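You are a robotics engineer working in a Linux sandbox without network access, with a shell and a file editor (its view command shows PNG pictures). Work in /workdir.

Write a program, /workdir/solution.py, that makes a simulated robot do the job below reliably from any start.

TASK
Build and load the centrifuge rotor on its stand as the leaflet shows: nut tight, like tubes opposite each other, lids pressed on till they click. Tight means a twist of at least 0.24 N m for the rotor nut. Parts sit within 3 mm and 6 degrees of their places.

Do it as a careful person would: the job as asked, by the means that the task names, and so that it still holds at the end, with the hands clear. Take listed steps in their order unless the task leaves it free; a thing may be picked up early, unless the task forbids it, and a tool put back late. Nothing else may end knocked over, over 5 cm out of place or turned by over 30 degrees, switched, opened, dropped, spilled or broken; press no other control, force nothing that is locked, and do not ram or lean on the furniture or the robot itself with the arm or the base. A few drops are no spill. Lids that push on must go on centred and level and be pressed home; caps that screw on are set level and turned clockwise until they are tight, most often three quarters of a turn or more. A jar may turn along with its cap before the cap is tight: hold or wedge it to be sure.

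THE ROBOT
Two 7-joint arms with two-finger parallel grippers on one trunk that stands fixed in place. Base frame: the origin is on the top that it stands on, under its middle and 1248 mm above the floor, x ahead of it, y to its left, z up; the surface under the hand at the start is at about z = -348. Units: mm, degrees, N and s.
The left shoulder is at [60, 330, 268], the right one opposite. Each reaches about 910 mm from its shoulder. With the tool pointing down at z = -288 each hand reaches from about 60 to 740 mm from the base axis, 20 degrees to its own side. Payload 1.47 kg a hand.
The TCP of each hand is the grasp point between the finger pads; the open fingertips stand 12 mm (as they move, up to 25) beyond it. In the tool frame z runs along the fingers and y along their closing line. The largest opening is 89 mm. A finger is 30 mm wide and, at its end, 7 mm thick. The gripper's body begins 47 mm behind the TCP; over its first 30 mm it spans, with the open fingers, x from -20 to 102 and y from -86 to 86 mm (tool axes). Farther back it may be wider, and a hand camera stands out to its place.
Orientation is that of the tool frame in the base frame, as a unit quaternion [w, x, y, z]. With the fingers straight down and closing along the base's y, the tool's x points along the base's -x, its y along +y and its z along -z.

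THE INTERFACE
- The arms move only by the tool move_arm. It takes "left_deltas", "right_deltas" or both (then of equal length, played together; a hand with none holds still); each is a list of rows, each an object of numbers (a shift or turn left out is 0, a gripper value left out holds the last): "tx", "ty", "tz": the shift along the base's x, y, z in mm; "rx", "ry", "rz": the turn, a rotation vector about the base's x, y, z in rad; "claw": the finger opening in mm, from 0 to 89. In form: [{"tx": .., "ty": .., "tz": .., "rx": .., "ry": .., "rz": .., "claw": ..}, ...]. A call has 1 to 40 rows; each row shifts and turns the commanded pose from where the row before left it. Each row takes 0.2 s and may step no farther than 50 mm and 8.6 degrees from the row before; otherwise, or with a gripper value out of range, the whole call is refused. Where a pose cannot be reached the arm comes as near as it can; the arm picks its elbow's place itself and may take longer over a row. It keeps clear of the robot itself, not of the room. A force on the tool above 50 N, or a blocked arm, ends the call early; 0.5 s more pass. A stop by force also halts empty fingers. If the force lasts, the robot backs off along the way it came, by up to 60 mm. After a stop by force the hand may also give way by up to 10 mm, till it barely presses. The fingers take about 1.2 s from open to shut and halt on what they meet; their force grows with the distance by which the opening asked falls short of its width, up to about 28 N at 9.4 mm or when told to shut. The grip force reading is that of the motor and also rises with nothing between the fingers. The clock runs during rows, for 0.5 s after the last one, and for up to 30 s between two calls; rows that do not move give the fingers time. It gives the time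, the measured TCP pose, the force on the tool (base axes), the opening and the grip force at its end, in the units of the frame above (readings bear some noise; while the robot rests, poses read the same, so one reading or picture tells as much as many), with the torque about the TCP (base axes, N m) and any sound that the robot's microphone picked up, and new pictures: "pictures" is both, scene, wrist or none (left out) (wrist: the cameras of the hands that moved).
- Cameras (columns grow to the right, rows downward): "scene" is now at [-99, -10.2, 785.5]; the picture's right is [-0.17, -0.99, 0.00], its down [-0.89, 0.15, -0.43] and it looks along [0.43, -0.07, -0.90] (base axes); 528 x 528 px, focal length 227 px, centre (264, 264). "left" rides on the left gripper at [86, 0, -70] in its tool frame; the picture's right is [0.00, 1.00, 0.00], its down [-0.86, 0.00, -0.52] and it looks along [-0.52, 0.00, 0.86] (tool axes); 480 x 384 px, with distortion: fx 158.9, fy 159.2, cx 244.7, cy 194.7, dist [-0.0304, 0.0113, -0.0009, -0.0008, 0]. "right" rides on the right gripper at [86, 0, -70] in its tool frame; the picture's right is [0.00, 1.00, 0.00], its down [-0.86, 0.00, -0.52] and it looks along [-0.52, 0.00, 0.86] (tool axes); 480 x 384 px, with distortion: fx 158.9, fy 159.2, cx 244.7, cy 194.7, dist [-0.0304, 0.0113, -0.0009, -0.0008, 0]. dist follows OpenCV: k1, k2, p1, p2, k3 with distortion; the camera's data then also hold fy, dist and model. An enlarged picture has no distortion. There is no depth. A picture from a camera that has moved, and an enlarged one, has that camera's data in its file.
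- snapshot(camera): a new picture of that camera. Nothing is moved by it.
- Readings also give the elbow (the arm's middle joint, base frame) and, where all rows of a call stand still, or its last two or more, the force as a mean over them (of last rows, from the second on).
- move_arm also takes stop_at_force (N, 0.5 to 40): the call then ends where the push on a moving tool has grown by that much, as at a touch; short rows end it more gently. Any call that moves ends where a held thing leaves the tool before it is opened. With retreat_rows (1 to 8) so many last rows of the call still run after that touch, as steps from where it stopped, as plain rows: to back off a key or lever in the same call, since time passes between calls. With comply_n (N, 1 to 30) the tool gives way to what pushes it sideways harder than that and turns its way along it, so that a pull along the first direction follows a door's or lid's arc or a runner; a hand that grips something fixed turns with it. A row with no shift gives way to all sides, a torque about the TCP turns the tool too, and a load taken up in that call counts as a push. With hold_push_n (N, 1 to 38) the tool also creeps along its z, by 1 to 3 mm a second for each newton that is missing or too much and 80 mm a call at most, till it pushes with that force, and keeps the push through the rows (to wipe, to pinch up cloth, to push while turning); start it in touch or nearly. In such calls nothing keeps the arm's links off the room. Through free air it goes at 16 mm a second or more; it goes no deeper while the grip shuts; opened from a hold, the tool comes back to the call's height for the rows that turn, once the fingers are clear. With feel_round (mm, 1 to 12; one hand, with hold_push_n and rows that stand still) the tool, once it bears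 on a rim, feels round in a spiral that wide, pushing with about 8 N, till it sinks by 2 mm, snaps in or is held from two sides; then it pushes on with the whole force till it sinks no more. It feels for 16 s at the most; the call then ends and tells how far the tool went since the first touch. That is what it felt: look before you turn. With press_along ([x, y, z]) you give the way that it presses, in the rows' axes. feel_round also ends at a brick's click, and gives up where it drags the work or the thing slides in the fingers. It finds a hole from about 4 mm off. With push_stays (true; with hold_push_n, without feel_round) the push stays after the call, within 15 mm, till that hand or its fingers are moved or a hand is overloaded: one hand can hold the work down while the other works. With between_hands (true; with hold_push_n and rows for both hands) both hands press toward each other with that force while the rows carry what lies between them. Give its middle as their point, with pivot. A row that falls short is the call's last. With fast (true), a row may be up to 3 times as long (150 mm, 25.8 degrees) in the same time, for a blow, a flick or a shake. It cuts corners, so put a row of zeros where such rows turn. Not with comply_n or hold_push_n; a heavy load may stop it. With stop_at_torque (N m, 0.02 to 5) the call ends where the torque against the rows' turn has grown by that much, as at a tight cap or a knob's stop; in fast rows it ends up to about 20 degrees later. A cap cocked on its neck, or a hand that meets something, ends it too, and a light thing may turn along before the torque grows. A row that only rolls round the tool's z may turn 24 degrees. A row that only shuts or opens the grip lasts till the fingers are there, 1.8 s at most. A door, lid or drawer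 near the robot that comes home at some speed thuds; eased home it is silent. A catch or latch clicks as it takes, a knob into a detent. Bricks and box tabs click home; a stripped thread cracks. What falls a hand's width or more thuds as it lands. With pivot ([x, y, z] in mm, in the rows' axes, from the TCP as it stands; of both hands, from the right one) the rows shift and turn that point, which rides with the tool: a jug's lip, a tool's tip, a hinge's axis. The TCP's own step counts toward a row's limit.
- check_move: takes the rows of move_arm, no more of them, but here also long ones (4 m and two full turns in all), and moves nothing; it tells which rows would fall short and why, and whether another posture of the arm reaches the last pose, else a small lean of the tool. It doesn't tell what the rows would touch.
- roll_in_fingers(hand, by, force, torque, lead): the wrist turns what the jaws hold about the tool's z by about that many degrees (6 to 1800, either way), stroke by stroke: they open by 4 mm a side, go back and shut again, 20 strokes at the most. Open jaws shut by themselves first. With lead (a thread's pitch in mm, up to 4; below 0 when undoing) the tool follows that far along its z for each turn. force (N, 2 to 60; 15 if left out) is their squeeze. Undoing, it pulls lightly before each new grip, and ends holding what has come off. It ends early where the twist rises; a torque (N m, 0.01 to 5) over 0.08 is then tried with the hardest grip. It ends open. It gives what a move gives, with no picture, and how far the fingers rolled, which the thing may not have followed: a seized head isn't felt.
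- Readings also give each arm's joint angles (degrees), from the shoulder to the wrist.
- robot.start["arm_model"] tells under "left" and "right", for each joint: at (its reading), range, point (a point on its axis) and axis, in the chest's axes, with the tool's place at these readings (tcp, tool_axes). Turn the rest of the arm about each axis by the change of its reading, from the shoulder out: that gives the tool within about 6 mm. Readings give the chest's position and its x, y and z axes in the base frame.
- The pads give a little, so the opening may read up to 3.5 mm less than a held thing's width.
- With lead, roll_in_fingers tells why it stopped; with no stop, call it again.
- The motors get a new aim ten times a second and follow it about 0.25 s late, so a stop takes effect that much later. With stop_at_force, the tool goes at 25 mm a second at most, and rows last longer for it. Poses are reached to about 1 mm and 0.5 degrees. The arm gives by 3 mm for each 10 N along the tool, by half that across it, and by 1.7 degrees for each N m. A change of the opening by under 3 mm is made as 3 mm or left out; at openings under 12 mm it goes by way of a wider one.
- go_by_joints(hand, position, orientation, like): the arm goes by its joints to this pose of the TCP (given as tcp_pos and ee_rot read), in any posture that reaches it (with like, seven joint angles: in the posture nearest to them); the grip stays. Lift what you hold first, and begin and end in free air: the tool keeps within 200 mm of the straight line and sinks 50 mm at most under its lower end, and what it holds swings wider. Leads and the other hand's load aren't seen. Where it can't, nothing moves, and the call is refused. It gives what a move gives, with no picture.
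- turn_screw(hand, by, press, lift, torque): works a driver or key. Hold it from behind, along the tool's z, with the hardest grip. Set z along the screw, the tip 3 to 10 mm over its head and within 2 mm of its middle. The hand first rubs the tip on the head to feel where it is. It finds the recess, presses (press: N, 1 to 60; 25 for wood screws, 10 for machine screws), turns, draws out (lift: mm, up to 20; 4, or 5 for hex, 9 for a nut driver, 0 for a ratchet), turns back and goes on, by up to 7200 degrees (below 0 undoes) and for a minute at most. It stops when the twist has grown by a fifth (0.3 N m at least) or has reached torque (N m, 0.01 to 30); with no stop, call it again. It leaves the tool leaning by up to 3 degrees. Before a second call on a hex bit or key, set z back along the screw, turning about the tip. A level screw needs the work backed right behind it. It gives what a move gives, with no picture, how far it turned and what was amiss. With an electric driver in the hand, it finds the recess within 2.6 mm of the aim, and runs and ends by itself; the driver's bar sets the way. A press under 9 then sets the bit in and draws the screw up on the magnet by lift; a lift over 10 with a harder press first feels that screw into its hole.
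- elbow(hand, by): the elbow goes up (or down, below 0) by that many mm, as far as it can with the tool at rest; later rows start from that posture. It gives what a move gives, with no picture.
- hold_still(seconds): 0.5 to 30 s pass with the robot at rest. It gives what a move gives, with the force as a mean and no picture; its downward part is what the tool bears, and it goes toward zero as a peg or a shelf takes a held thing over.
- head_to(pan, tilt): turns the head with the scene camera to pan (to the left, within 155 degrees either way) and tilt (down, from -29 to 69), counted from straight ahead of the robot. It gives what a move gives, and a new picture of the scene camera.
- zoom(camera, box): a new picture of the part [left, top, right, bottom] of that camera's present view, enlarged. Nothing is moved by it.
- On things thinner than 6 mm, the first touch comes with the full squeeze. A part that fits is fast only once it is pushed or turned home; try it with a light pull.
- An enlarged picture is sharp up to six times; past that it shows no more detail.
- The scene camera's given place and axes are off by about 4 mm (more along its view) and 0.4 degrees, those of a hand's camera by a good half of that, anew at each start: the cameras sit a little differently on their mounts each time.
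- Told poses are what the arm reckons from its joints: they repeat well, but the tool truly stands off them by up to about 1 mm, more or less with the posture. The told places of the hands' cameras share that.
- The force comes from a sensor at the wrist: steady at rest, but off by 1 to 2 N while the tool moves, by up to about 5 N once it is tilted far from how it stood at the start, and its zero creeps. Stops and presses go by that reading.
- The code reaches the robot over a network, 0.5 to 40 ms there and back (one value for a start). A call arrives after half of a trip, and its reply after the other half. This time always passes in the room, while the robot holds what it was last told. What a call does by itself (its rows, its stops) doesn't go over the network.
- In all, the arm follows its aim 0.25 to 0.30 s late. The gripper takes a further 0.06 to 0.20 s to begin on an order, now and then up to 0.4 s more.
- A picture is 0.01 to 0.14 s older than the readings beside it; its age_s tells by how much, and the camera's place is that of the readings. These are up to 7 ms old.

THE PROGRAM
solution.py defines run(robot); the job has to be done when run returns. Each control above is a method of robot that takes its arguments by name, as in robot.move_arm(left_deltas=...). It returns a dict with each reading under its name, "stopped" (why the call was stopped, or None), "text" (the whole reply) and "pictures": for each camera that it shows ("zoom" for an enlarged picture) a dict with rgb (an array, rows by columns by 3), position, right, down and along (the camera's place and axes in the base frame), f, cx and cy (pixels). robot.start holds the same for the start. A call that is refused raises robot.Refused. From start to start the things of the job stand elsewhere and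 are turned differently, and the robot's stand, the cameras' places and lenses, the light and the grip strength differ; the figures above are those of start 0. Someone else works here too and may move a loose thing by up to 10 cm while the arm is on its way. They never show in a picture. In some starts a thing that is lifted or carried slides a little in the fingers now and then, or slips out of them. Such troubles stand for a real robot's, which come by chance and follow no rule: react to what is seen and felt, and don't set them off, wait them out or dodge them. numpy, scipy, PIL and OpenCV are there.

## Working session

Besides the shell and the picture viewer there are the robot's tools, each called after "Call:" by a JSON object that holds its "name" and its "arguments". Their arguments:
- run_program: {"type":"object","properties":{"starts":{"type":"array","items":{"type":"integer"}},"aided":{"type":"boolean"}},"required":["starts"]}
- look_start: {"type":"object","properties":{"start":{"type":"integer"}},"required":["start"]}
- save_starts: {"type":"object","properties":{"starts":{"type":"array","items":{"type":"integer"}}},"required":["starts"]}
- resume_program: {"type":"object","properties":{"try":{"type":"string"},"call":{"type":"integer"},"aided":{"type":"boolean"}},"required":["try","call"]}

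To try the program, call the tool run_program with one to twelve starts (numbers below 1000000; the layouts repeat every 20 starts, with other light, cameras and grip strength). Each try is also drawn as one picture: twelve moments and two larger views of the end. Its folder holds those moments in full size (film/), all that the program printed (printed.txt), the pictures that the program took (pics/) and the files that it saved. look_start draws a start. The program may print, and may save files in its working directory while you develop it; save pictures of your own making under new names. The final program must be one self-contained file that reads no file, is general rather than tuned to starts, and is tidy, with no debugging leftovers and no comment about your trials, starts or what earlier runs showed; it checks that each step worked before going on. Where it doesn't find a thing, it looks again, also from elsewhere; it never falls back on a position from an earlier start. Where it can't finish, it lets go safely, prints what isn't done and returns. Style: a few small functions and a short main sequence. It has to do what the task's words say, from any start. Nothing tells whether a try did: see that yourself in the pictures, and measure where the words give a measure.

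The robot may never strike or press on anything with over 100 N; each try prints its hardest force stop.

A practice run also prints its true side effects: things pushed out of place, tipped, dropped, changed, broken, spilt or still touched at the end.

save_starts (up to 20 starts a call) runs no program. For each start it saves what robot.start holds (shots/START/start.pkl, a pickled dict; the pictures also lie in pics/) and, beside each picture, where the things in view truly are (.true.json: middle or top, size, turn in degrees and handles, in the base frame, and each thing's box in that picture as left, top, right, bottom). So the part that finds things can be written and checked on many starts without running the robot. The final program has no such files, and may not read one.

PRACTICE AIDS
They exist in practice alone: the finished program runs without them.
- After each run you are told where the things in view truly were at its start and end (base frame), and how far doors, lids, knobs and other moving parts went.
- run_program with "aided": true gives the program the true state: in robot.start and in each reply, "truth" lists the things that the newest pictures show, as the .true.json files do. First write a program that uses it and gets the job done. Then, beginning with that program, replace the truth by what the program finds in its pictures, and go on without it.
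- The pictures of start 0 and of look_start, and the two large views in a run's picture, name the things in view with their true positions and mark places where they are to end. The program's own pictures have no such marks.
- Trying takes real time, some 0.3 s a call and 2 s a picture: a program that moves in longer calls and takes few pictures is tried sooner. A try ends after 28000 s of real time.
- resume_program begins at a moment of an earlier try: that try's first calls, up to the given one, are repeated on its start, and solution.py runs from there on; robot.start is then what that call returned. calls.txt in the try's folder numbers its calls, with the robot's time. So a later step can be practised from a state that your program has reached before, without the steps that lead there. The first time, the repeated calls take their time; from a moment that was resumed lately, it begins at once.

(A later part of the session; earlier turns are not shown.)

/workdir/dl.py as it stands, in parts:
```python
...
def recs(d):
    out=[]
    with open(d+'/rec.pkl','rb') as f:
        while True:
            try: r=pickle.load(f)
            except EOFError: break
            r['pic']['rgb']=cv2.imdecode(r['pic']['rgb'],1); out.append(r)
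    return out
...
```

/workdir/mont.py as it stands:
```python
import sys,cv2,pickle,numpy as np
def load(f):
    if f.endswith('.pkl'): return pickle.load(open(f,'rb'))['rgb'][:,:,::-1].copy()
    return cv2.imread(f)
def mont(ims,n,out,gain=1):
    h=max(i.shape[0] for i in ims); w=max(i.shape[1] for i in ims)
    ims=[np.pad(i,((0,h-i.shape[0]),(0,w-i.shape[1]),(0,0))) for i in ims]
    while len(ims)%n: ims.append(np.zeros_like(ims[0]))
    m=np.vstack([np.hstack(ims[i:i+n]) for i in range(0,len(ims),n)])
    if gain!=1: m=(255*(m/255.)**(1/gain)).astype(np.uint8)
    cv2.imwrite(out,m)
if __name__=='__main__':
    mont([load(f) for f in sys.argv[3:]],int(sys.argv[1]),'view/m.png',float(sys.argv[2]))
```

Call:
{"name": "run_program", "arguments": {"starts": [0,14,2,3,9,16], "aided": true}}

```text
start 0: the program crashed; ended at 963 s after 671 calls; force stops 0; side effects: sr lid1 is still touched; picture: runs/014_start0/film.png
truly, at the start (base frame, mm): rotor stand middle [415.0, -56.0, -284.0], turned 84.0 degrees; rotor yoke middle [387.0, -281.0, -334.0], turned 97.0 degrees; rotor bucket middle [459.0, -458.0, -304.0], turned -177.0 degrees; wide bore adapter middle [453.0, 238.0, -300.0], turned -165.0 degrees; wide culture tube middle [256.0, 280.0, -290.0], turned -38.0 degrees; rotor bucket middle [340.0, -445.0, -304.0], turned 60.0 degrees; slim bore adapter middle [351.0, 75.0, -300.0], turned 170.0 degrees; slim culture tube middle [376.0, 355.0, -283.0], turned 90.0 degrees; rotor bucket middle [588.0, -275.0, -304.0], turned 78.0 degrees; wide bore adapter middle [376.0, 146.0, -300.0], turned -7.0 degrees; wide culture tube middle [567.0, 405.0, -290.0], turned 161.0 degrees; rotor bucket middle [241.0, -471.0, -304.0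], turned -164.0 degrees; slim bore adapter middle [364.0, 282.0, -300.0], turned -20.0 degrees; slim culture tube middle [264.0, 355.0, -283.0], turned 90.0 degrees; rotor nut middle [621.0, -382.0, -338.0], turned -141.0 degrees; bucket lid middle [566.0, 48.0, -321.0], turned -149.0 degrees
truly, at the end (base frame, mm): rotor stand middle [415.0, -56.0, -284.0], turned 85.0 degrees; rotor yoke middle [414.0, -56.0, -250.0], turned 175.0 degrees; rotor bucket middle [343.0, -49.0, -274.0], turned -6.0 degrees; wide bore adapter middle [343.0, -48.0, -266.0], turned 22.0 degrees; wide culture tube middle [485.0, -64.0, -252.0], turned -43.0 degrees; rotor bucket middle [406.0, -128.0, -274.0], turned 85.0 degrees; slim bore adapter middle [420.0, 15.0, -266.0], turned -104.0 degrees; slim culture tube middle [420.0, 16.0, -250.0], turned 174.0 degrees; rotor bucket middle [421.0, 15.0, -274.0], turned 85.0 degrees; wide bore adapter middle [486.0, -63.0, -266.0], turned -15.0 degrees; wide culture tube middle [343.0, -48.0, -252.0], turned -10.0 degrees; rotor bucket middle [485.0, -64.0, -274.0], turned -6.0 degrees; slim bore adapter middle [406.0, -128.0, -266.0], turned -116.0 degrees; slim culture tube middle [406.0, -128.0, -250.0], turned -6.0 degrees; rotor nut middle [415.0, -56.0, -226.0], turned -70.0 degrees; bucket lid middle [566.0, 48.0, -321.0], turned -149.0 degrees
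eft [ 419.11   16.13 -236.32   -0.      0.     84.01]) -> None 
#633 fetch ( [lid]) -> left <lid [ -0.48   0.    50.27 166.18  68.88   0.36] r0.00> w50.4 q[24. 69. -3. 94. 10. 17. 58.]
#641 look_at_held (left) -> None <lid [   0.13   -0.1    50.43 -166.19  -68.89   -0.32] r0.00>
#642 look_at_built ( left [bucket] (4 4 0.70)) -> <bucket [ 419.94   16.48 -318.17   -0.      0.     83.41] r0.38> nominal [ 421.51   15.26 -318.07   -0.      0.     83.62]
#644 lower (left [lid] [ 419.94   16.48 -236.17   -0.      0.     84.05]) -> 46.94 F[-0.3  0.   1.1] T[ 3.  2. -2.]
#650 look_at_held (left) -> None <lid [   0.39   -0.26   50.38 -166.15  -68.87   -0.29] r0.00>
#651 look_at_built ( left [bucket] (4 4 0.70)) -> <bucket [ 419.98   16.38 -318.16   -0.      0.     83.67] r0.35> nominal [ 421.51   15.26 -318.07   -0.      0.     83.62]
#653 lower (left [lid] [ 419.98   16.38 -236.16   -0.      0.     84.04]) -> 46.98 F[-0.7  0.3  1.2] T[-5.  4. -3.]
#659 look_at_held (left) -> None <lid [   0.17   -0.2    50.28 -166.17  -68.88   -0.28] r0.00>
#660 look_at_built ( left [bucket] (4 4 0.70)) -> <bucket [ 420.53   16.37 -318.25   -0.      0.     83.76] r0.36> nominal [ 421.51   15.26 -318.07   -0.      0.     83.62]
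#662 lower (left [lid] [ 420.53   16.37 -236.25   -0.      0.     83.94]) -> 46.97 F[-0.1  0.3  0.8] T[-1. -2.  1.]
#668 look_at_held (left) -> None <lid [   0.28    0.07   50.46 -166.22  -68.9    -0.45] r0.00>
#669 look_at_built ( left [bucket] (4 4 0.70)) -> <bucket [ 420.9    16.35 -318.24   -0.      0.     83.85] r0.35> nominal [ 421.51   15.26 -318.07   -0.      0.     83.62]
#671 lower (left [lid] [ 420.9    16.35 -236.24   -0.      0.     84.04]) -> 46.87 F[-0.2  0.1  1.1] T[-3. -2. -1.]
calls 671 time 962.8 real 1531 cpu 54
Traceback (most recent call last):
  File "solution.py", line 1173, in run
    try: _run(_R[0])
         ~~~~^^^^^^^
  File "solution.py", line 1089, in run
    complete(place, step)
    ~~~~~~~~^^^^^^^^^^^^^
  File "solution.py", line 1159, in complete
    return _complete(place,step)
  File "solution.py", line 1074, in complete
    return mount(place, fetch(place, step), step)
  File "solution.py", line 1059, in mount
    raise Setback(f"the {step.shape.name} doesn't go in")
<run_path>.Setback: the lid doesn't go in

start 14: the program crashed; ended at 1035 s after 705 calls; force stops 0; side effects: sr lid2 is still touched; picture: runs/014_start14/film.png
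truly, at the start (base frame, mm): rotor stand middle [387.0, 43.0, -284.0], turned 89.0 degrees; rotor yoke middle [393.0, -160.0, -334.0], turned 90.0 degrees; rotor bucket middle [238.0, -436.0, -304.0], turned -61.0 degrees; wide bore adapter middle [519.0, 31.0, -300.0], turned -56.0 degrees; wide culture tube middle [257.0, 545.0, -290.0], turned 157.0 degrees; rotor bucket middle [526.0, -340.0, -304.0], turned 30.0 degrees; slim bore adapter middle [447.0, 312.0, -300.0], turned -96.0 degrees; slim culture tube middle [376.0, 455.0, -283.0], turned 90.0 degrees; rotor bucket middle [628.0, -213.0, -304.0], turned -58.0 degrees; wide bore adapter middle [261.0, 313.0, -300.0], turned -73.0 degrees; wide culture tube middle [636.0, 257.0, -290.0], turned 164.0 degrees; rotor bucket middle [338.0, -333.0, -304.0], turned 17.0 degrees; slim bore adapter middle [189.0, 333.0, -300.0], turned 36.0 degrees; slim culture tube middle [264.0, 455.0, -283.0], turned 90.0 degrees; rotor nut middle [539.0, -105.0, -338.0], turned -119.0 degrees; bucket lid middle [539.0, 122.0, -321.0], turned 137.0 degrees
truly, at the end (base frame, mm): rotor stand middle [387.0, 43.0, -284.0], turned 89.0 degrees; rotor yoke middle [387.0, 43.0, -250.0], turned 89.0 degrees; rotor bucket middle [385.0, -28.0, -274.0], turned 88.0 degrees; wide bore adapter middle [389.0, 115.0, -266.0], turned 32.0 degrees; wide culture tube middle [385.0, -29.0, -252.0], turned 70.0 degrees; rotor bucket middle [315.0, 45.0, -274.0], turned 179.0 degrees; slim bore adapter middle [459.0, 43.0, -266.0], turned -96.0 degrees; slim culture tube middle [458.0, 43.0, -249.0], turned 89.0 degrees; rotor bucket middle [459.0, 42.0, -274.0], turned -1.0 degrees; wide bore adapter middle [385.0, -29.0, -266.0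], turned -164.0 degrees; wide culture tube middle [389.0, 116.0, -252.0], turned -107.0 degrees; rotor bucket middle [389.0, 115.0, -274.0], turned 89.0 degrees; slim bore adapter middle [315.0, 45.0, -266.0], turned -106.0 degrees; slim culture tube middle [314.0, 45.0, -249.0], turned -91.0 degrees; rotor nut middle [387.0, 43.0, -226.0], turned -142.0 degrees; bucket lid middle [458.0, 42.0, -209.0], turned 136.0 degrees
: heard: snap
#643 press_lid (left [ 459.3    42.98 -235.56   -0.     -0.     -0.69]) -> None 
#662 fetch ( [lid]) -> left <lid [ -0.58   0.    50.03 180.     0.     0.  ] r0.00> w50.7 q[  3.  61.   2. 141.   5. -22.  -0.]
#670 look_at_held (left) -> None <lid [ -0.09  -0.15  49.7  179.95   0.     0.2 ] r0.00>
#671 look_at_built ( left [bucket] (4 4 0.70)) -> <bucket [ 458.7    42.31 -317.93   -0.     -0.     -1.59] r0.38> nominal [ 459.09   42.51 -317.93   -0.     -0.     -0.85]
#673 lower (left [lid] [ 458.7    42.31 -235.93   -0.     -0.     -0.69]) -> 47.72 F[0.6 0.2 0.5] T[ 7.  9. -1.]
#679 look_at_held (left) -> None <lid [ -0.66  -0.06  49.8  179.9   -0.     1.41] r0.00>
#680 look_at_built ( left [bucket] (4 4 0.70)) -> <bucket [ 458.58   42.19 -317.77   -0.     -0.     -1.38] r0.38> nominal [ 459.09   42.51 -317.93   -0.     -0.     -0.85]
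#682 lower (left [lid] [ 458.58   42.19 -235.77   -0.     -0.     -0.34]) -> 47.37 F[0.5 0.  0.6] T[5. 8. 0.]
#688 look_at_held (left) -> None <lid [ -0.93  -0.02  49.25 179.91   0.     2.4 ] r0.00>
#689 look_at_built ( left [bucket] (4 4 0.70)) -> <bucket [ 458.54   42.51 -318.06   -0.     -0.     -1.32] r0.38> nominal [ 459.09   42.51 -317.93   -0.     -0.     -0.85]
#691 lower (left [lid] [ 458.54   42.51 -236.06   -0.     -0.     -0.35]) -> 48.21 F[1.3 0.  0.9] T[0. 4. 0.]
#697 look_at_held (left) -> None <lid [ -1.45  -0.37  49.22 179.89   0.     4.37] r0.00>
#698 look_at_built ( left [bucket] (4 4 0.70)) -> <bucket [ 458.9    42.8  -318.02   -0.     -0.     -1.3 ] r0.38> nominal [ 459.09   42.51 -317.93   -0.     -0.     -0.85]
#700 lower (left [lid] [ 458.9    42.8  -236.02   -0.     -0.     -0.81]) -> 47.99 F[ 0.9 -0.2  0.6] T[ 2. 10.  0.]
calls 700 time 1034.7 real 1655 cpu 55
Traceback (most recent call last):
  File "solution.py", line 1173, in run
    try: _run(_R[0])
         ~~~~^^^^^^^
  File "solution.py", line 1089, in run
    complete(place, step)
    ~~~~~~~~^^^^^^^^^^^^^
  File "solution.py", line 1159, in complete
    return _complete(place,step)
  File "solution.py", line 1074, in complete
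    return mount(place, fetch(place, step), step)
  File "solution.py", line 1059, in mount
    raise Setback(f"the {step.shape.name} doesn't go in")
<run_path>.Setback: the lid doesn't go in

start 2: the program crashed; ended at 715 s after 447 calls; force stops 0; side effects: none; picture: runs/014_start2/film.png
truly, at the start (base frame, mm): rotor stand middle [412.0, -74.0, -284.0], turned -1.0 degrees; rotor yoke middle [471.0, -303.0, -334.0], turned 99.0 degrees; rotor bucket middle [340.0, -499.0, -304.0], turned 87.0 degrees; wide bore adapter middle [440.0, 75.0, -300.0], turned 160.0 degrees; rotor bucket middle [641.0, -429.0, -304.0], turned 61.0 degrees; slim bore adapter middle [364.0, 238.0, -300.0], turned 91.0 degrees; slim culture tube middle [364.0, 344.0, -283.0], turned 84.0 degrees; rotor bucket middle [456.0, -498.0, -304.0], turned -67.0 degrees; wide bore adapter middle [281.0, 244.0, -300.0], turned 32.0 degrees; wide culture tube middle [364.0, 432.0, -290.0], turned -96.0 degrees; slim bore adapter middle [485.0, 171.0, -300.0], turned -66.0 degrees; slim culture tube middle [253.0, 356.0, -283.0], turned 84.0 degrees; bucket lid middle [521.0, 81.0, -321.0], turned -34.0 degrees; bucket lid middle [585.0, 398.0, -321.0], turned 170.0 degrees; bucket lid middle [637.0, 166.0, -321.0], turned -40.0 degrees; bucket lid middle [354.0, 112.0, -321.0], turned 95.0 degrees
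truly, at the end (base frame, mm): rotor stand middle [412.0, -74.0, -284.0], turned -1.0 degrees; rotor yoke middle [413.0, -74.0, -250.0], turned 89.0 degrees; rotor bucket middle [414.0, -2.0, -274.0], turned 89.0 degrees; wide bore adapter middle [414.0, -3.0, -266.0], turned -111.0 degrees; wide culture tube middle [195.0, 425.0, -290.0], turned -46.0 degrees; rotor bucket middle [484.0, -78.0, -274.0], turned 179.0 degrees; slim bore adapter middle [485.0, -78.0, -266.0], turned 91.0 degrees; slim culture tube middle [363.0, 348.0, -283.0], turned 80.0 degrees; rotor bucket middle [341.0, -73.0, -274.0], turned -1.0 degrees; wide bore adapter middle [431.0, 243.0, -327.0], turned -80.0 degrees; wide culture tube middle [364.0, 432.0, -290.0], turned -96.0 degrees; rotor bucket middle [411.0, -146.0, -274.0], turned -91.0 degrees; slim bore adapter middle [341.0, -72.0, -266.0], turned 127.0 degrees; slim culture tube middle [253.0, 357.0, -283.0], turned 84.0 degrees; rotor nut middle [412.0, -74.0, -226.0], turned -98.0 degrees; bucket lid middle [521.0, 81.0, -321.0], turned -34.0 degrees
72.75 -314.1    -0.      0.    179.42] r0.69> nominal [ 342.01  -73.56 -314.03   -0.      0.    179.42]
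== step 8 wide adapter at call 400
#415 fetch ( [wide adapter]) -> right <wide adapter [  0.76   0.   109.25 178.38  24.12  -0.36] r0.00> w39.7 q[47. 60.  0. 98.  0. 22. 31.]
#421 look_at_held (right) -> None <wide adapter [ -0.84   0.93 109.16 178.34  24.12  -0.03] r0.00>
#422 look_at_built ( right [bucket] (4 4 0.70)) -> <bucket [ 415.22   -2.84 -319.08   -0.     -0.     89.66] r0.70> nominal [ 415.77   -2.39 -318.87   -0.     -0.     89.7 ]
#426 lower (right [wide adapter] [ 415.22   -2.84 -315.08   -0.     -0.     89.3 ]) -> 0.52 F[-0.4  0.6  0.7] T[ 1. -2.  0.]
#430 look_at_built ( right [wide adapter] (4 4 6)) -> <wide adapter [ 414.46   -2.95 -314.15   -0.     -0.     89.42] r0.75> nominal [ 414.23   -2.79 -314.03   -0.     -0.     89.42]
== step 9 wide adapter at call 430
#445 fetch ( [wide adapter]) -> right <wide adapter [   0.89    0.    110.07 -127.28 -127.28    0.36] r0.00> w40.0 q[ 61.  69.   9.  79. -15.  33. -12.]
#447   go_by_joints: heard: thud | stopped (right hand): the held thing left the tool; the commanded pose is now the measured one
calls 447 time 715.0 real 1155 cpu 40
Traceback (most recent call last):
  File "solution.py", line 1173, in run
    try: _run(_R[0])
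         ~~~~^^^^^^^
  File "solution.py", line 1089, in run
    complete(place, step)
    ~~~~~~~~^^^^^^^^^^^^^
  File "solution.py", line 1159, in complete
    return _complete(place,step)
  File "solution.py", line 1074, in complete
    return mount(place, fetch(place, step), step)
  File "solution.py", line 1055, in mount
    goal = hover(place, arm, step)
  File "solution.py", line 1006, in hover
    arm.travel(shift(*back[:2]) @ tool, HOVER - step.seat[2, 3])
    ~~~~~~~~~~^^^^^^^^^^^^^^^^^^^^^^^^^^^^^^^^^^^^^^^^^^^^^^^^^^
  File "solution.py", line 666, in travel
    self.follow(self.ascent(self.pose, self.joints)[1:])
    ~~~~~~~~~~~^^^^^^^^^^^^^^^^^^^^^^^^^^^^^^^^^^^^^^^^^
  File "solution.py", line 658, in follow
    raise Setback(f"the {self.side} arm was stopped on its way: {reply['stopped']}")
<run_path>.Setback: the right arm was stopped on its way: stopped (right hand): the held thing left the tool; the commanded pose is now the measured one

start 3: the program crashed; ended at 1004 s after 698 calls; force stops 0; side effects: sr lid1 is still touched; picture: runs/014_start3/film.png
truly, at the start (base frame, mm): rotor stand middle [393.0, -50.0, -284.0], turned 90.0 degrees; rotor yoke middle [526.0, -256.0, -334.0], turned -12.0 degrees; rotor bucket middle [382.0, -408.0, -304.0], turned -178.0 degrees; wide bore adapter middle [590.0, 341.0, -300.0], turned 99.0 degrees; wide culture tube middle [290.0, 282.0, -290.0], turned 145.0 degrees; slim culture tube middle [376.0, 355.0, -283.0], turned 90.0 degrees; rotor bucket middle [461.0, -549.0, -304.0], turned 111.0 degrees; wide bore adapter middle [295.0, 199.0, -300.0], turned 71.0 degrees; wide culture tube middle [405.0, 77.0, -290.0], turned 59.0 degrees; rotor bucket middle [245.0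, -410.0, -304.0], turned 80.0 degrees; slim bore adapter middle [574.0, 430.0, -300.0], turned 65.0 degrees; slim culture tube middle [264.0, 355.0, -283.0], turned 90.0 degrees; rotor nut middle [632.0, -400.0, -338.0], turned -53.0 degrees; bucket lid middle [570.0, 86.0, -321.0], turned -93.0 degrees; bucket lid middle [386.0, 174.0, -321.0], turned -43.0 degrees; bucket lid middle [585.0, 226.0, -321.0], turned -74.0 degrees
truly, at the end (base frame, mm): rotor stand middle [393.0, -50.0, -284.0], turned 90.0 degrees; rotor yoke middle [393.0, -50.0, -250.0], turned 0.0 degrees; rotor bucket middle [322.0, -52.0, -274.0], turned -180.0 degrees; wide bore adapter middle [393.0, -123.0, -266.0], turned 9.0 degrees; wide culture tube middle [393.0, -123.0, -252.0], turned 55.0 degrees; rotor bucket middle [393.0, -123.0, -274.0], turned -90.0 degrees; slim bore adapter middle [323.0, -51.0, -266.0], turned -90.0 degrees; slim culture tube middle [465.0, -50.0, -250.0], turned 91.0 degrees; rotor bucket middle [466.0, -51.0, -274.0], turned -180.0 degrees; wide bore adapter middle [395.0, 23.0, -266.0], turned 162.0 degrees; wide culture tube middle [395.0, 23.0, -252.0], turned 149.0 degrees; rotor bucket middle [394.0, 22.0, -274.0], turned 90.0 degrees; slim bore adapter middle [465.0, -50.0, -266.0], turned 65.0 degrees; slim culture tube middle [323.0, -51.0, -250.0], turned -90.0 degrees; rotor nut middle [393.0, -50.0, -226.0], turned -80.0 degrees; bucket lid middle [583.0, 19.0, -321.0], turned -95.0 degrees
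d (left [ 464.76  -49.42 -236.05    0.      0.      0.36]) -> None 
#660 fetch ( [lid]) -> left <lid [ -0.47   0.    49.96 173.79 -46.42   0.54] r0.00> w49.7 q[ 26.  60.  -1. 132.  -4. -12.  -1.]
#668 look_at_held (left) -> None <lid [ -0.45   0.64  49.78 173.77 -46.41   0.57] r0.00>
#669 look_at_built ( left [bucket] (4 4 0.70)) -> <bucket [ 464.96  -50.78 -318.29    0.      0.      0.48] r0.31> nominal [ 464.92  -50.13 -318.3     0.      0.      0.22]
#671 lower (left [lid] [ 464.96  -50.78 -236.29    0.      0.      0.25]) -> 48.31 F[ 0.   0.5 -0.4] T[-5.  5.  0.]
#677 look_at_held (left) -> None <lid [ -0.47   0.75  49.97 173.86 -46.43   1.07] r0.00>
#678 look_at_built ( left [bucket] (4 4 0.70)) -> <bucket [ 464.82  -51.03 -318.31    0.      0.      0.67] r0.31> nominal [ 464.92  -50.13 -318.3     0.      0.      0.22]
#680 lower (left [lid] [ 464.82  -51.03 -236.31    0.      0.      0.25]) -> 48.03 F[ 0.4  0.  -0.6] T[-8.  0. -2.]
#686 look_at_held (left) -> None <lid [  -1.25    0.56   49.72 -173.55   46.35   -2.77] r0.00>
#687 look_at_built ( left [bucket] (4 4 0.70)) -> <bucket [ 464.92  -51.63 -318.33    0.      0.      0.61] r0.31> nominal [ 464.92  -50.13 -318.3     0.      0.      0.22]
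#689 lower (left [lid] [ 464.92  -51.63 -236.33    0.      0.      0.26]) -> 48.29 F[ 0.2  0.3 -0.4] T[-6.  1. -1.]
#695 look_at_held (left) -> None <lid [  -1.57    0.28   49.74 -173.17   46.24   -3.68] r0.00>
#696 look_at_built ( left [bucket] (4 4 0.70)) -> <bucket [ 465.84  -50.91 -318.2     0.      0.      0.76] r0.31> nominal [ 464.92  -50.13 -318.3     0.      0.      0.22]
#698 lower (left [lid] [ 465.84  -50.91 -236.2     0.      0.      0.22]) -> 47.84 F[-0.2  0.7 -0.1] T[-5.  7. -1.]
calls 698 time 1004.3 real 1548 cpu 53
Traceback (most recent call last):
  File "solution.py", line 1173, in run
    try: _run(_R[0])
         ~~~~^^^^^^^
  File "solution.py", line 1089, in run
    complete(place, step)
    ~~~~~~~~^^^^^^^^^^^^^
  File "solution.py", line 1159, in complete
    return _complete(place,step)
  File "solution.py", line 1074, in complete
    return mount(place, fetch(place, step), step)
  File "solution.py", line 1059, in mount
    raise Setback(f"the {step.shape.name} doesn't go in")
<run_path>.Setback: the lid doesn't go in

start 9: the program crashed; ended at 1045 s after 719 calls; force stops 0; side effects: sr lid2 is still touched; picture: runs/014_start9/film.png
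truly, at the start (base frame, mm): rotor stand middle [392.0, -54.0, -284.0], turned 92.0 degrees; rotor yoke middle [635.0, -190.0, -334.0], turned -74.0 degrees; rotor bucket middle [207.0, -312.0, -304.0], turned -75.0 degrees; wide bore adapter middle [365.0, 118.0, -300.0], turned 97.0 degrees; wide culture tube middle [394.0, 445.0, -290.0], turned 30.0 degrees; rotor bucket middle [365.0, -409.0, -304.0], turned -161.0 degrees; slim bore adapter middle [225.0, 427.0, -300.0], turned -170.0 degrees; slim culture tube middle [368.0, 351.0, -283.0], turned 85.0 degrees; rotor bucket middle [231.0, -428.0, -304.0], turned 140.0 degrees; wide bore adapter middle [434.0, 225.0, -300.0], turned -20.0 degrees; wide culture tube middle [312.0, 355.0, -285.0], turned 85.0 degrees; rotor bucket middle [449.0, -361.0, -304.0], turned 21.0 degrees; slim bore adapter middle [201.0, 253.0, -300.0], turned 137.0 degrees; slim culture tube middle [257.0, 360.0, -283.0], turned 85.0 degrees; rotor nut middle [306.0, -553.0, -338.0], turned 4.0 degrees; bucket lid middle [437.0, 95.0, -321.0], turned 93.0 degrees
truly, at the end (base frame, mm): rotor stand middle [392.0, -54.0, -284.0], turned 92.0 degrees; rotor yoke middle [392.0, -54.0, -250.0], turned -88.0 degrees; rotor bucket middle [395.0, -127.0, -274.0], turned 92.0 degrees; wide bore adapter middle [391.0, 18.0, -266.0], turned -172.0 degrees; wide culture tube middle [396.0, -127.0, -252.0], turned -60.0 degrees; rotor bucket middle [320.0, -56.0, -274.0], turned 2.0 degrees; slim bore adapter middle [464.0, -53.0, -266.0], turned -169.0 degrees; slim culture tube middle [464.0, -53.0, -249.0], turned 85.0 degrees; rotor bucket middle [391.0, 18.0, -274.0], turned -88.0 degrees; wide bore adapter middle [396.0, -127.0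, -266.0], turned -108.0 degrees; wide culture tube middle [390.0, 17.0, -252.0], turned 177.0 degrees; rotor bucket middle [464.0, -54.0, -274.0], turned 2.0 degrees; slim bore adapter middle [319.0, -56.0, -266.0], turned -27.0 degrees; slim culture tube middle [318.0, -55.0, -250.0], turned -94.0 degrees; rotor nut middle [392.0, -54.0, -226.0], turned -17.0 degrees; bucket lid middle [437.0, 95.0, -321.0], turned 93.0 degrees
rd: snap
#661 press_lid (left [ 463.23  -52.83 -236.42    0.      0.      1.26]) -> None 
#679 fetch ( [lid]) -> left <lid [ -0.06   0.    49.76 178.25 -23.36   0.36] r0.00> w50.4 q[34. 75. -2. 80.  5. 25. 14.]
#686 look_at_held (left) -> None <lid [ -0.7    0.44  49.57 178.31 -23.37   0.44] r0.00>
#687 look_at_built ( left [bucket] (4 4 0.70)) -> <bucket [ 463.48  -52.68 -318.89    0.      0.      1.37] r0.34> nominal [ 463.11  -53.17 -318.94    0.      0.      1.42]
#689 lower (left [lid] [ 463.48  -52.68 -236.89    0.      0.      1.49]) -> 47.72 F[ 0.7 -0.4  0.9] T[ 4. 10.  0.]
#695 look_at_held (left) -> None <lid [ -0.34   0.43  49.84 178.29 -23.36   0.55] r0.00>
#696 look_at_built ( left [bucket] (4 4 0.70)) -> <bucket [ 463.75  -52.96 -318.8     0.      0.      2.19] r0.38> nominal [ 463.11  -53.17 -318.94    0.      0.      1.42]
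#698 lower (left [lid] [ 463.75  -52.96 -236.8     0.      0.      1.38]) -> 47.26 F[ 0.6 -0.3  0.9] T[ 4. 13.  0.]
#704 look_at_held (left) -> None <lid [ -0.41   0.38  49.63 178.34 -23.37   0.84] r0.00>
#705 look_at_built ( left [bucket] (4 4 0.70)) -> <bucket [ 464.24  -53.09 -318.91    0.      0.      1.84] r0.35> nominal [ 463.11  -53.17 -318.94    0.      0.      1.42]
#707 lower (left [lid] [ 464.24  -53.09 -236.91    0.      0.      1.04]) -> 47.47 F[ 0.6 -0.3  0.5] T[ 5. 12.  0.]
#713 look_at_held (left) -> None <lid [ -1.19   0.65  49.41 178.42 -23.38   1.93] r0.00>
#714 look_at_built ( left [bucket] (4 4 0.70)) -> <bucket [ 463.78  -53.69 -318.96    0.      0.      1.67] r0.35> nominal [ 463.11  -53.17 -318.94    0.      0.      1.42]
#716 lower (left [lid] [ 463.78  -53.69 -236.96    0.      0.      1.15]) -> 47.84 F[0.4 0.  1.2] T[ 7. 14.  0.]
calls 716 time 1044.5 real 1619 cpu 54
Traceback (most recent call last):
  File "solution.py", line 1173, in run
    try: _run(_R[0])
         ~~~~^^^^^^^
  File "solution.py", line 1089, in run
    complete(place, step)
    ~~~~~~~~^^^^^^^^^^^^^
  File "solution.py", line 1159, in complete
    return _complete(place,step)
  File "solution.py", line 1074, in complete
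    return mount(place, fetch(place, step), step)
  File "solution.py", line 1059, in mount
    raise Setback(f"the {step.shape.name} doesn't go in")
<run_path>.Setback: the lid doesn't go in

start 16: the program crashed; ended at 599 s after 375 calls; force stops 0; side effects: sr bucket3 is still touched; picture: runs/014_start16/film.png
truly, at the start (base frame, mm): rotor stand middle [384.0, 34.0, -284.0], turned 88.0 degrees; rotor yoke middle [377.0, -177.0, -334.0], turned 89.0 degrees; rotor bucket middle [450.0, -427.0, -304.0], turned -28.0 degrees; wide bore adapter middle [407.0, 206.0, -300.0], turned 19.0 degrees; wide culture tube middle [543.0, 517.0, -290.0], turned -1.0 degrees; rotor bucket middle [360.0, -333.0, -304.0], turned -173.0 degrees; slim bore adapter middle [553.0, 137.0, -300.0], turned -107.0 degrees; slim culture tube middle [364.0, 452.0, -283.0], turned 66.0 degrees; rotor bucket middle [225.0, -455.0, -304.0], turned -88.0 degrees; wide bore adapter middle [195.0, 339.0, -300.0], turned -95.0 degrees; wide culture tube middle [567.0, 437.0, -290.0], turned -123.0 degrees; rotor bucket middle [205.0, -253.0, -304.0], turned -54.0 degrees; slim bore adapter middle [280.0, 315.0, -300.0], turned 97.0 degrees; slim culture tube middle [261.0, 498.0, -283.0], turned 66.0 degrees; rotor nut middle [556.0, -291.0, -338.0], turned -1.0 degrees; bucket lid middle [654.0, 260.0, -321.0], turned -15.0 degrees
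truly, at the end (base frame, mm): rotor stand middle [384.0, 34.0, -284.0], turned 88.0 degrees; rotor yoke middle [384.0, 34.0, -250.0], turned 88.0 degrees; rotor bucket middle [386.0, 105.0, -274.0], turned 88.0 degrees; wide bore adapter middle [407.0, 206.0, -300.0], turned 19.0 degrees; wide culture tube middle [543.0, 517.0, -290.0], turned -1.0 degrees; rotor bucket middle [381.0, -38.0, -274.0], turned -92.0 degrees; slim bore adapter middle [553.0, 137.0, -300.0], turned -107.0 degrees; slim culture tube middle [364.0, 452.0, -283.0], turned 66.0 degrees; rotor bucket middle [313.0, 36.0, -274.0], turned -2.0 degrees; wide bore adapter middle [195.0, 339.0, -300.0], turned -95.0 degrees; wide culture tube middle [567.0, 437.0, -290.0], turned -123.0 degrees; rotor bucket middle [455.0, 31.0, -266.0], turned 13.0 degrees; slim bore adapter middle [280.0, 315.0, -300.0], turned 97.0 degrees; slim culture tube middle [261.0, 498.0, -283.0], turned 66.0 degrees; rotor nut middle [384.0, 34.0, -226.0], turned 65.0 degrees; bucket lid middle [654.0, 260.0, -321.0], turned -15.0 degrees
9     0.     95.55   21.03 -159.06   -3.56] r0.00> w46.7 q[-44.  73.  40. 156.  52. -36. -11.]
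#326 refused go_by_joints it found no way there; nothing moved
#333 look_at_held (right) -> None <bucket [  33.21    0.89   95.09   23.42 -158.79   -4.06] r0.00>
#334 look_at_built ( right [yoke] (4 4 0.70)) -> <yoke [ 384.21   32.51 -265.44    0.      0.     88.07] r0.55> nominal [ 384.51   32.53 -265.1     0.      0.     87.99]
#338 lower (right [bucket] [ 455.67   30.1  -319.44    0.      0.    178.07]) -> 8.62 F[0.  0.8 0.2] T[-11.  -9.   5.]
#345 look_at_held (right) -> None <bucket [  32.95    1.19   94.85   23.34 -158.97   -3.88] r0.00>
#346 look_at_built ( right [yoke] (4 4 0.70)) -> <yoke [ 384.35   32.46 -265.5     0.      0.     88.07] r0.57> nominal [ 384.51   32.53 -265.1     0.      0.     87.99]
#350 lower (right [bucket] [ 455.81   30.05 -319.5     0.      0.    178.07]) -> 8.99 F[-0.1  0.5  0.9] T[  2. -14.   1.]
#357 look_at_held (right) -> None <bucket [  32.66    1.57   95.01   22.35 -159.23   -3.66] r0.00>
#358 look_at_built ( right [yoke] (4 4 0.70)) -> <yoke [ 384.5    32.3  -265.34    0.      0.     88.1 ] r0.58> nominal [ 384.51   32.53 -265.1     0.      0.     87.99]
#362 lower (right [bucket] [ 455.96   29.93 -319.34    0.      0.    178.1 ]) -> 8.77 F[-0.4  0.1  0.3] T[  4. -14.  -1.]
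#369 look_at_held (right) -> None <bucket [  32.57    1.15   95.22   22.05 -159.42   -3.59] r0.00>
#370 look_at_built ( right [yoke] (4 4 0.70)) -> <yoke [ 384.05   32.31 -265.67    0.      0.     88.08] r0.57> nominal [ 384.51   32.53 -265.1     0.      0.     87.99]
#374 lower (right [bucket] [ 455.51   29.91 -319.67    0.      0.    178.08]) -> 8.73 F[-0.2  0.6  0.6] T[-11.  -7.   3.]
calls 374 time 598.7 real 945 cpu 33
Traceback (most recent call last):
  File "solution.py", line 1173, in run
    try: _run(_R[0])
         ~~~~^^^^^^^
  File "solution.py", line 1089, in run
    complete(place, step)
    ~~~~~~~~^^^^^^^^^^^^^
  File "solution.py", line 1159, in complete
    return _complete(place,step)
  File "solution.py", line 1074, in complete
    return mount(place, fetch(place, step), step)
  File "solution.py", line 1059, in mount
    raise Setback(f"the {step.shape.name} doesn't go in")
<run_path>.Setback: the bucket doesn't go in
```

```bash
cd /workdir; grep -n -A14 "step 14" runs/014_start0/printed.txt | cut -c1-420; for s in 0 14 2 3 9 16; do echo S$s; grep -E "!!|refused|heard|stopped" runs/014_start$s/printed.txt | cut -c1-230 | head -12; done
```

```text
112:== step 14 lid at call 582
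113-#599 fetch ( [lid]) -> left <lid [  0.8    0.    49.33 178.54  22.86  -0.18] r0.00> w50.4 q[-14.  61.   0. 121.   1.  -2.   0.]
114-#608 look_at_held (left) -> None <lid [   1.69    0.08   49.26 -178.43  -22.84   -0.05] r0.00>
115-#609 look_at_built ( left [bucket] (4 4 0.70)) -> <bucket [ 419.11   16.13 -318.32   -0.      0.     83.92] r0.65> nominal [ 421.51   15.26 -318.07   -0.      0.     83.62]
116-#613 lower (left [lid] [ 419.11   16.13 -236.32   -0.      0.     84.01]) -> -1.83 F[-0.8  0.2  1.4] T[-1.  2. -1.]
117-#614   move_arm: heard: snap
118-#614 press_lid (left [ 419.11   16.13 -236.32   -0.      0.     84.01]) -> None 
119-#633 fetch ( [lid]) -> left <lid [ -0.48   0.    50.27 166.18  68.88   0.36] r0.00> w50.4 q[24. 69. -3. 94. 10. 17. 58.]
120-#641 look_at_held (left) -> None <lid [   0.13   -0.1    50.43 -166.19  -68.89   -0.32] r0.00>
121-#642 look_at_built ( left [bucket] (4 4 0.70)) -> <bucket [ 419.94   16.48 -318.17   -0.      0.     83.41] r0.38> nominal [ 421.51   15.26 -318.07   -0.      0.     83.62]
122-#644 lower (left [lid] [ 419.94   16.48 -236.17   -0.      0.     84.05]) -> 46.94 F[-0.3  0.   1.1] T[ 3.  2. -2.]
123-#650 look_at_held (left) -> None <lid [   0.39   -0.26   50.38 -166.15  -68.87   -0.29] r0.00>
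124-#651 look_at_built ( left [bucket] (4 4 0.70)) -> <bucket [ 419.98   16.38 -318.16   -0.      0.     83.67] r0.35> nominal [ 421.51   15.26 -318.07   -0.      0.     83.62]
125-#653 lower (left [lid] [ 419.98   16.38 -236.16   -0.      0.     84.04]) -> 46.98 F[-0.7  0.3  1.2] T[-5.  4. -3.]
126-#659 look_at_held (left) -> None <lid [   0.17   -0.2    50.28 -166.17  -68.88   -0.28] r0.00>
S0
#195   roll_in_fingers: fingers rolled: 84.0 | strokes: 3 | stopped: the twist at the wrist rose to the torque asked for
#614   move_arm: heard: snap
S14
#196   roll_in_fingers: fingers rolled: 206.0 | strokes: 4 | stopped: the twist at the wrist rose to the torque asked for
#396 refused go_by_joints it found no way there; nothing moved
#398 refused go_by_joints it found no way there; nothing moved
#398 refused go_by_joints it found no way there; nothing moved
#474 refused go_by_joints it found no way there; nothing moved
#474 refused go_by_joints it found no way there; nothing moved
#643   move_arm: heard: snap
S2
#203   roll_in_fingers: fingers rolled: 231.0 | strokes: 4 | stopped: the twist at the wrist rose to the torque asked for
#447   go_by_joints: heard: thud | stopped (right hand): the held thing left the tool; the commanded pose is now the measured one
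    raise Setback(f"the {self.side} arm was stopped on its way: {reply['stopped']}")
<run_path>.Setback: the right arm was stopped on its way: stopped (right hand): the held thing left the tool; the commanded pose is now the measured one
S3
#203   roll_in_fingers: fingers rolled: 206.0 | strokes: 4 | stopped: the twist at the wrist rose to the torque asked for
#611 !! fetch ( [lid]) the lid is not where it was
#641   move_arm: heard: snap
S9
#204   roll_in_fingers: fingers rolled: 222.0 | strokes: 4 | stopped: the twist at the wrist rose to the torque asked for
#426 refused go_by_joints it found no way there; nothing moved
#426 refused go_by_joints it found no way there; nothing moved
#427 refused go_by_joints it found no way there; nothing moved
#661   move_arm: heard: snap
S16
#197   roll_in_fingers: fingers rolled: 139.0 | strokes: 3 | stopped: the twist at the wrist rose to the torque asked for
#326 refused go_by_joints it found no way there; nothing moved
```

```bash
cd /workdir && sed -n 610,622p runs/014_start0/calls.txt; python3 - <<'E'
from dl import *
for s,n in ((0,619),(14,648)):
    for r in recs(f'runs/014_start{s}'):
        if n-12<r['n']<n+15: print(r['n'],r['tag'],r['state']['left_tcp_pos'],r['state']['left_width'])
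E
ls runs/014_start0 runs/014_start0/film; grep -n -B1 -A8 "step 5 " runs/014_start16/printed.txt | cut -c1-300; python3 show.py runs/014_start16 3 318-334
```

```text
610 899.1 s move_arm
611 901.7 s move_arm
612 902.6 s move_arm
613 904.0 s move_arm
614 906.6 s move_arm
615 908.4 s move_arm
616 909.8 s move_arm
617 910.6 s move_arm
618 911.4 s move_arm
619 914.0 s move_arm
620 914.9 s go_by_joints
621 916.0 s go_by_joints
622 917.3 s go_by_joints
608 look_at_held [427.8, -20.2, -121.0] 50.4
609 look_at_built [427.8, -20.2, -121.0] 50.4
627 fetch [562.9, 140.0, -168.4] 68.0
629 fetch [563.4, 140.7, -253.4] 68.0
637 look_at_held [423.2, 42.3, -120.0] 50.4
638 look_at_built [423.2, 42.3, -120.0] 50.4
656 fetch [359.2, 302.9, -168.3] 68.1
658 fetch [359.1, 302.5, -254.2] 68.1
runs/014_start0:
calls.txt
film
film.png
pics
printed.txt
rec.pkl
solution.py
state0.pkl
state1.pkl
state10.pkl
state11.pkl
state12.pkl
state13.pkl
state14.pkl
state2.pkl
state3.pkl
state4.pkl
state5.pkl
state6.pkl
state7.pkl
state8.pkl
state9.pkl

runs/014_start0/film:
00_0s.png
01_33s.png
02_55s.png
03_88s.png
04_126s.png
05_160s.png
06_280s.png
07_414s.png
08_567s.png
09_776s.png
10_862s.png
11_963s.png
55-#300 look_at_built ( right [bucket] (4 4 6)) -> <bucket [ 313.02   34.55 -319.23    0.      0.    177.92] r0.56> nominal [ 313.11   35.34 -318.72    0.      0.    177.75]
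56:== step 5 bucket at call 300
57-#320 fetch ( [bucket]) -> right <bucket [  33.9     0.     95.55   21.03 -159.06   -3.56] r0.00> w46.7 q[-44.  73.  40. 156.  52. -36. -11.]
58-#326 refused go_by_joints it found no way there; nothing moved
59-#333 look_at_held (right) -> None <bucket [  33.21    0.89   95.09   23.42 -158.79   -4.06] r0.00>
60-#334 look_at_built ( right [yoke] (4 4 0.70)) -> <yoke [ 384.21   32.51 -265.44    0.      0.     88.07] r0.55> nominal [ 384.51   32.53 -265.1     0.      0.     87.99]
61-#338 lower (right [bucket] [ 455.67   30.1  -319.44    0.      0.    178.07]) -> 8.62 F[0.  0.8 0.2] T[-11.  -9.   5.]
62-#345 look_at_held (right) -> None <bucket [  32.95    1.19   94.85   23.34 -158.97   -3.88] r0.00>
63-#346 look_at_built ( right [yoke] (4 4 0.70)) -> <yoke [ 384.35   32.46 -265.5     0.      0.     88.07] r0.57> nominal [ 384.51   32.53 -265.1     0.      0.     87.99]
64-#350 lower (right [bucket] [ 455.81   30.05 -319.5     0.      0.    178.07]) -> 8.99 F[-0.1  0.5  0.9] T[  2. -14.   1.]
333 look_at_held tcp [421.8  22.  -69. ] yaw 12.9 rotor bucket [421.0, 22.0, -125.0] 13.0 0
334 look_at_built tcp [421.8  22.  -69. ] yaw 12.9 rotor bucket [421.0, 22.0, -125.0] 13.0 0
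```

View /workdir/view/m.png

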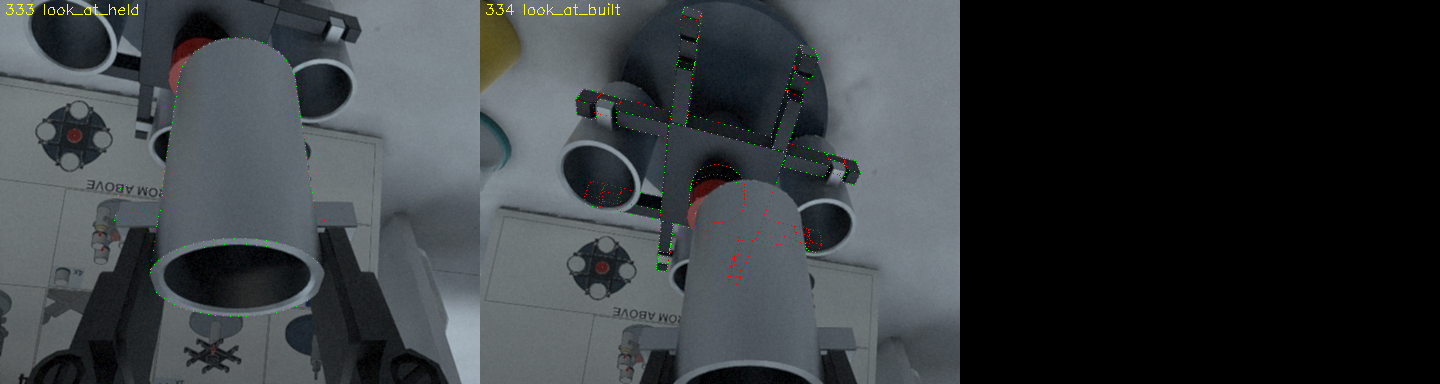

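```bash
cd /workdir && python3 show.py runs/014_start16 3 305-319; cp view/m.png view/a.png; python3 - <<'E'
import cv2
from mont import mont
import glob
f=sorted(glob.glob('/workdir/runs/014_start2/film/*'))
print(f); print([cv2.imread(x).shape for x in f][-2:])
E
tail -5 runs/014_start2/calls.txt
```

```text
314 fetch tcp [ 204.8 -253.5 -168.3] yaw -54.5 rotor bucket [205.0, -253.0, -304.0] -54.0 0
316 fetch tcp [ 205.4 -253.8 -215.1] yaw -55.0 rotor bucket [205.0, -253.0, -304.0] -54.0 0
['/workdir/runs/014_start2/film/00_0s.png', '/workdir/runs/014_start2/film/01_22s.png', '/workdir/runs/014_start2/film/02_44s.png', '/workdir/runs/014_start2/film/03_75s.png', '/workdir/runs/014_start2/film/04_96s.png', '/workdir/runs/014_start2/film/05_125s.png', '/workdir/runs/014_start2/film/06_156s.png', '/workdir/runs/014_start2/film/07_195s.png', '/workdir/runs/014_start2/film/08_302s.png', '/workdir/runs/014_start2/film/09_471s.png', '/workdir/runs/014_start2/film/10_582s.png', '/workdir/runs/014_start2/film/11_715s.png']
[(400, 640, 3), (400, 640, 3)]
443 708.9 s move_arm
444 710.5 s move_arm
445 712.7 s move_arm
446 713.7 s go_by_joints
447 715.0 s go_by_joints
```

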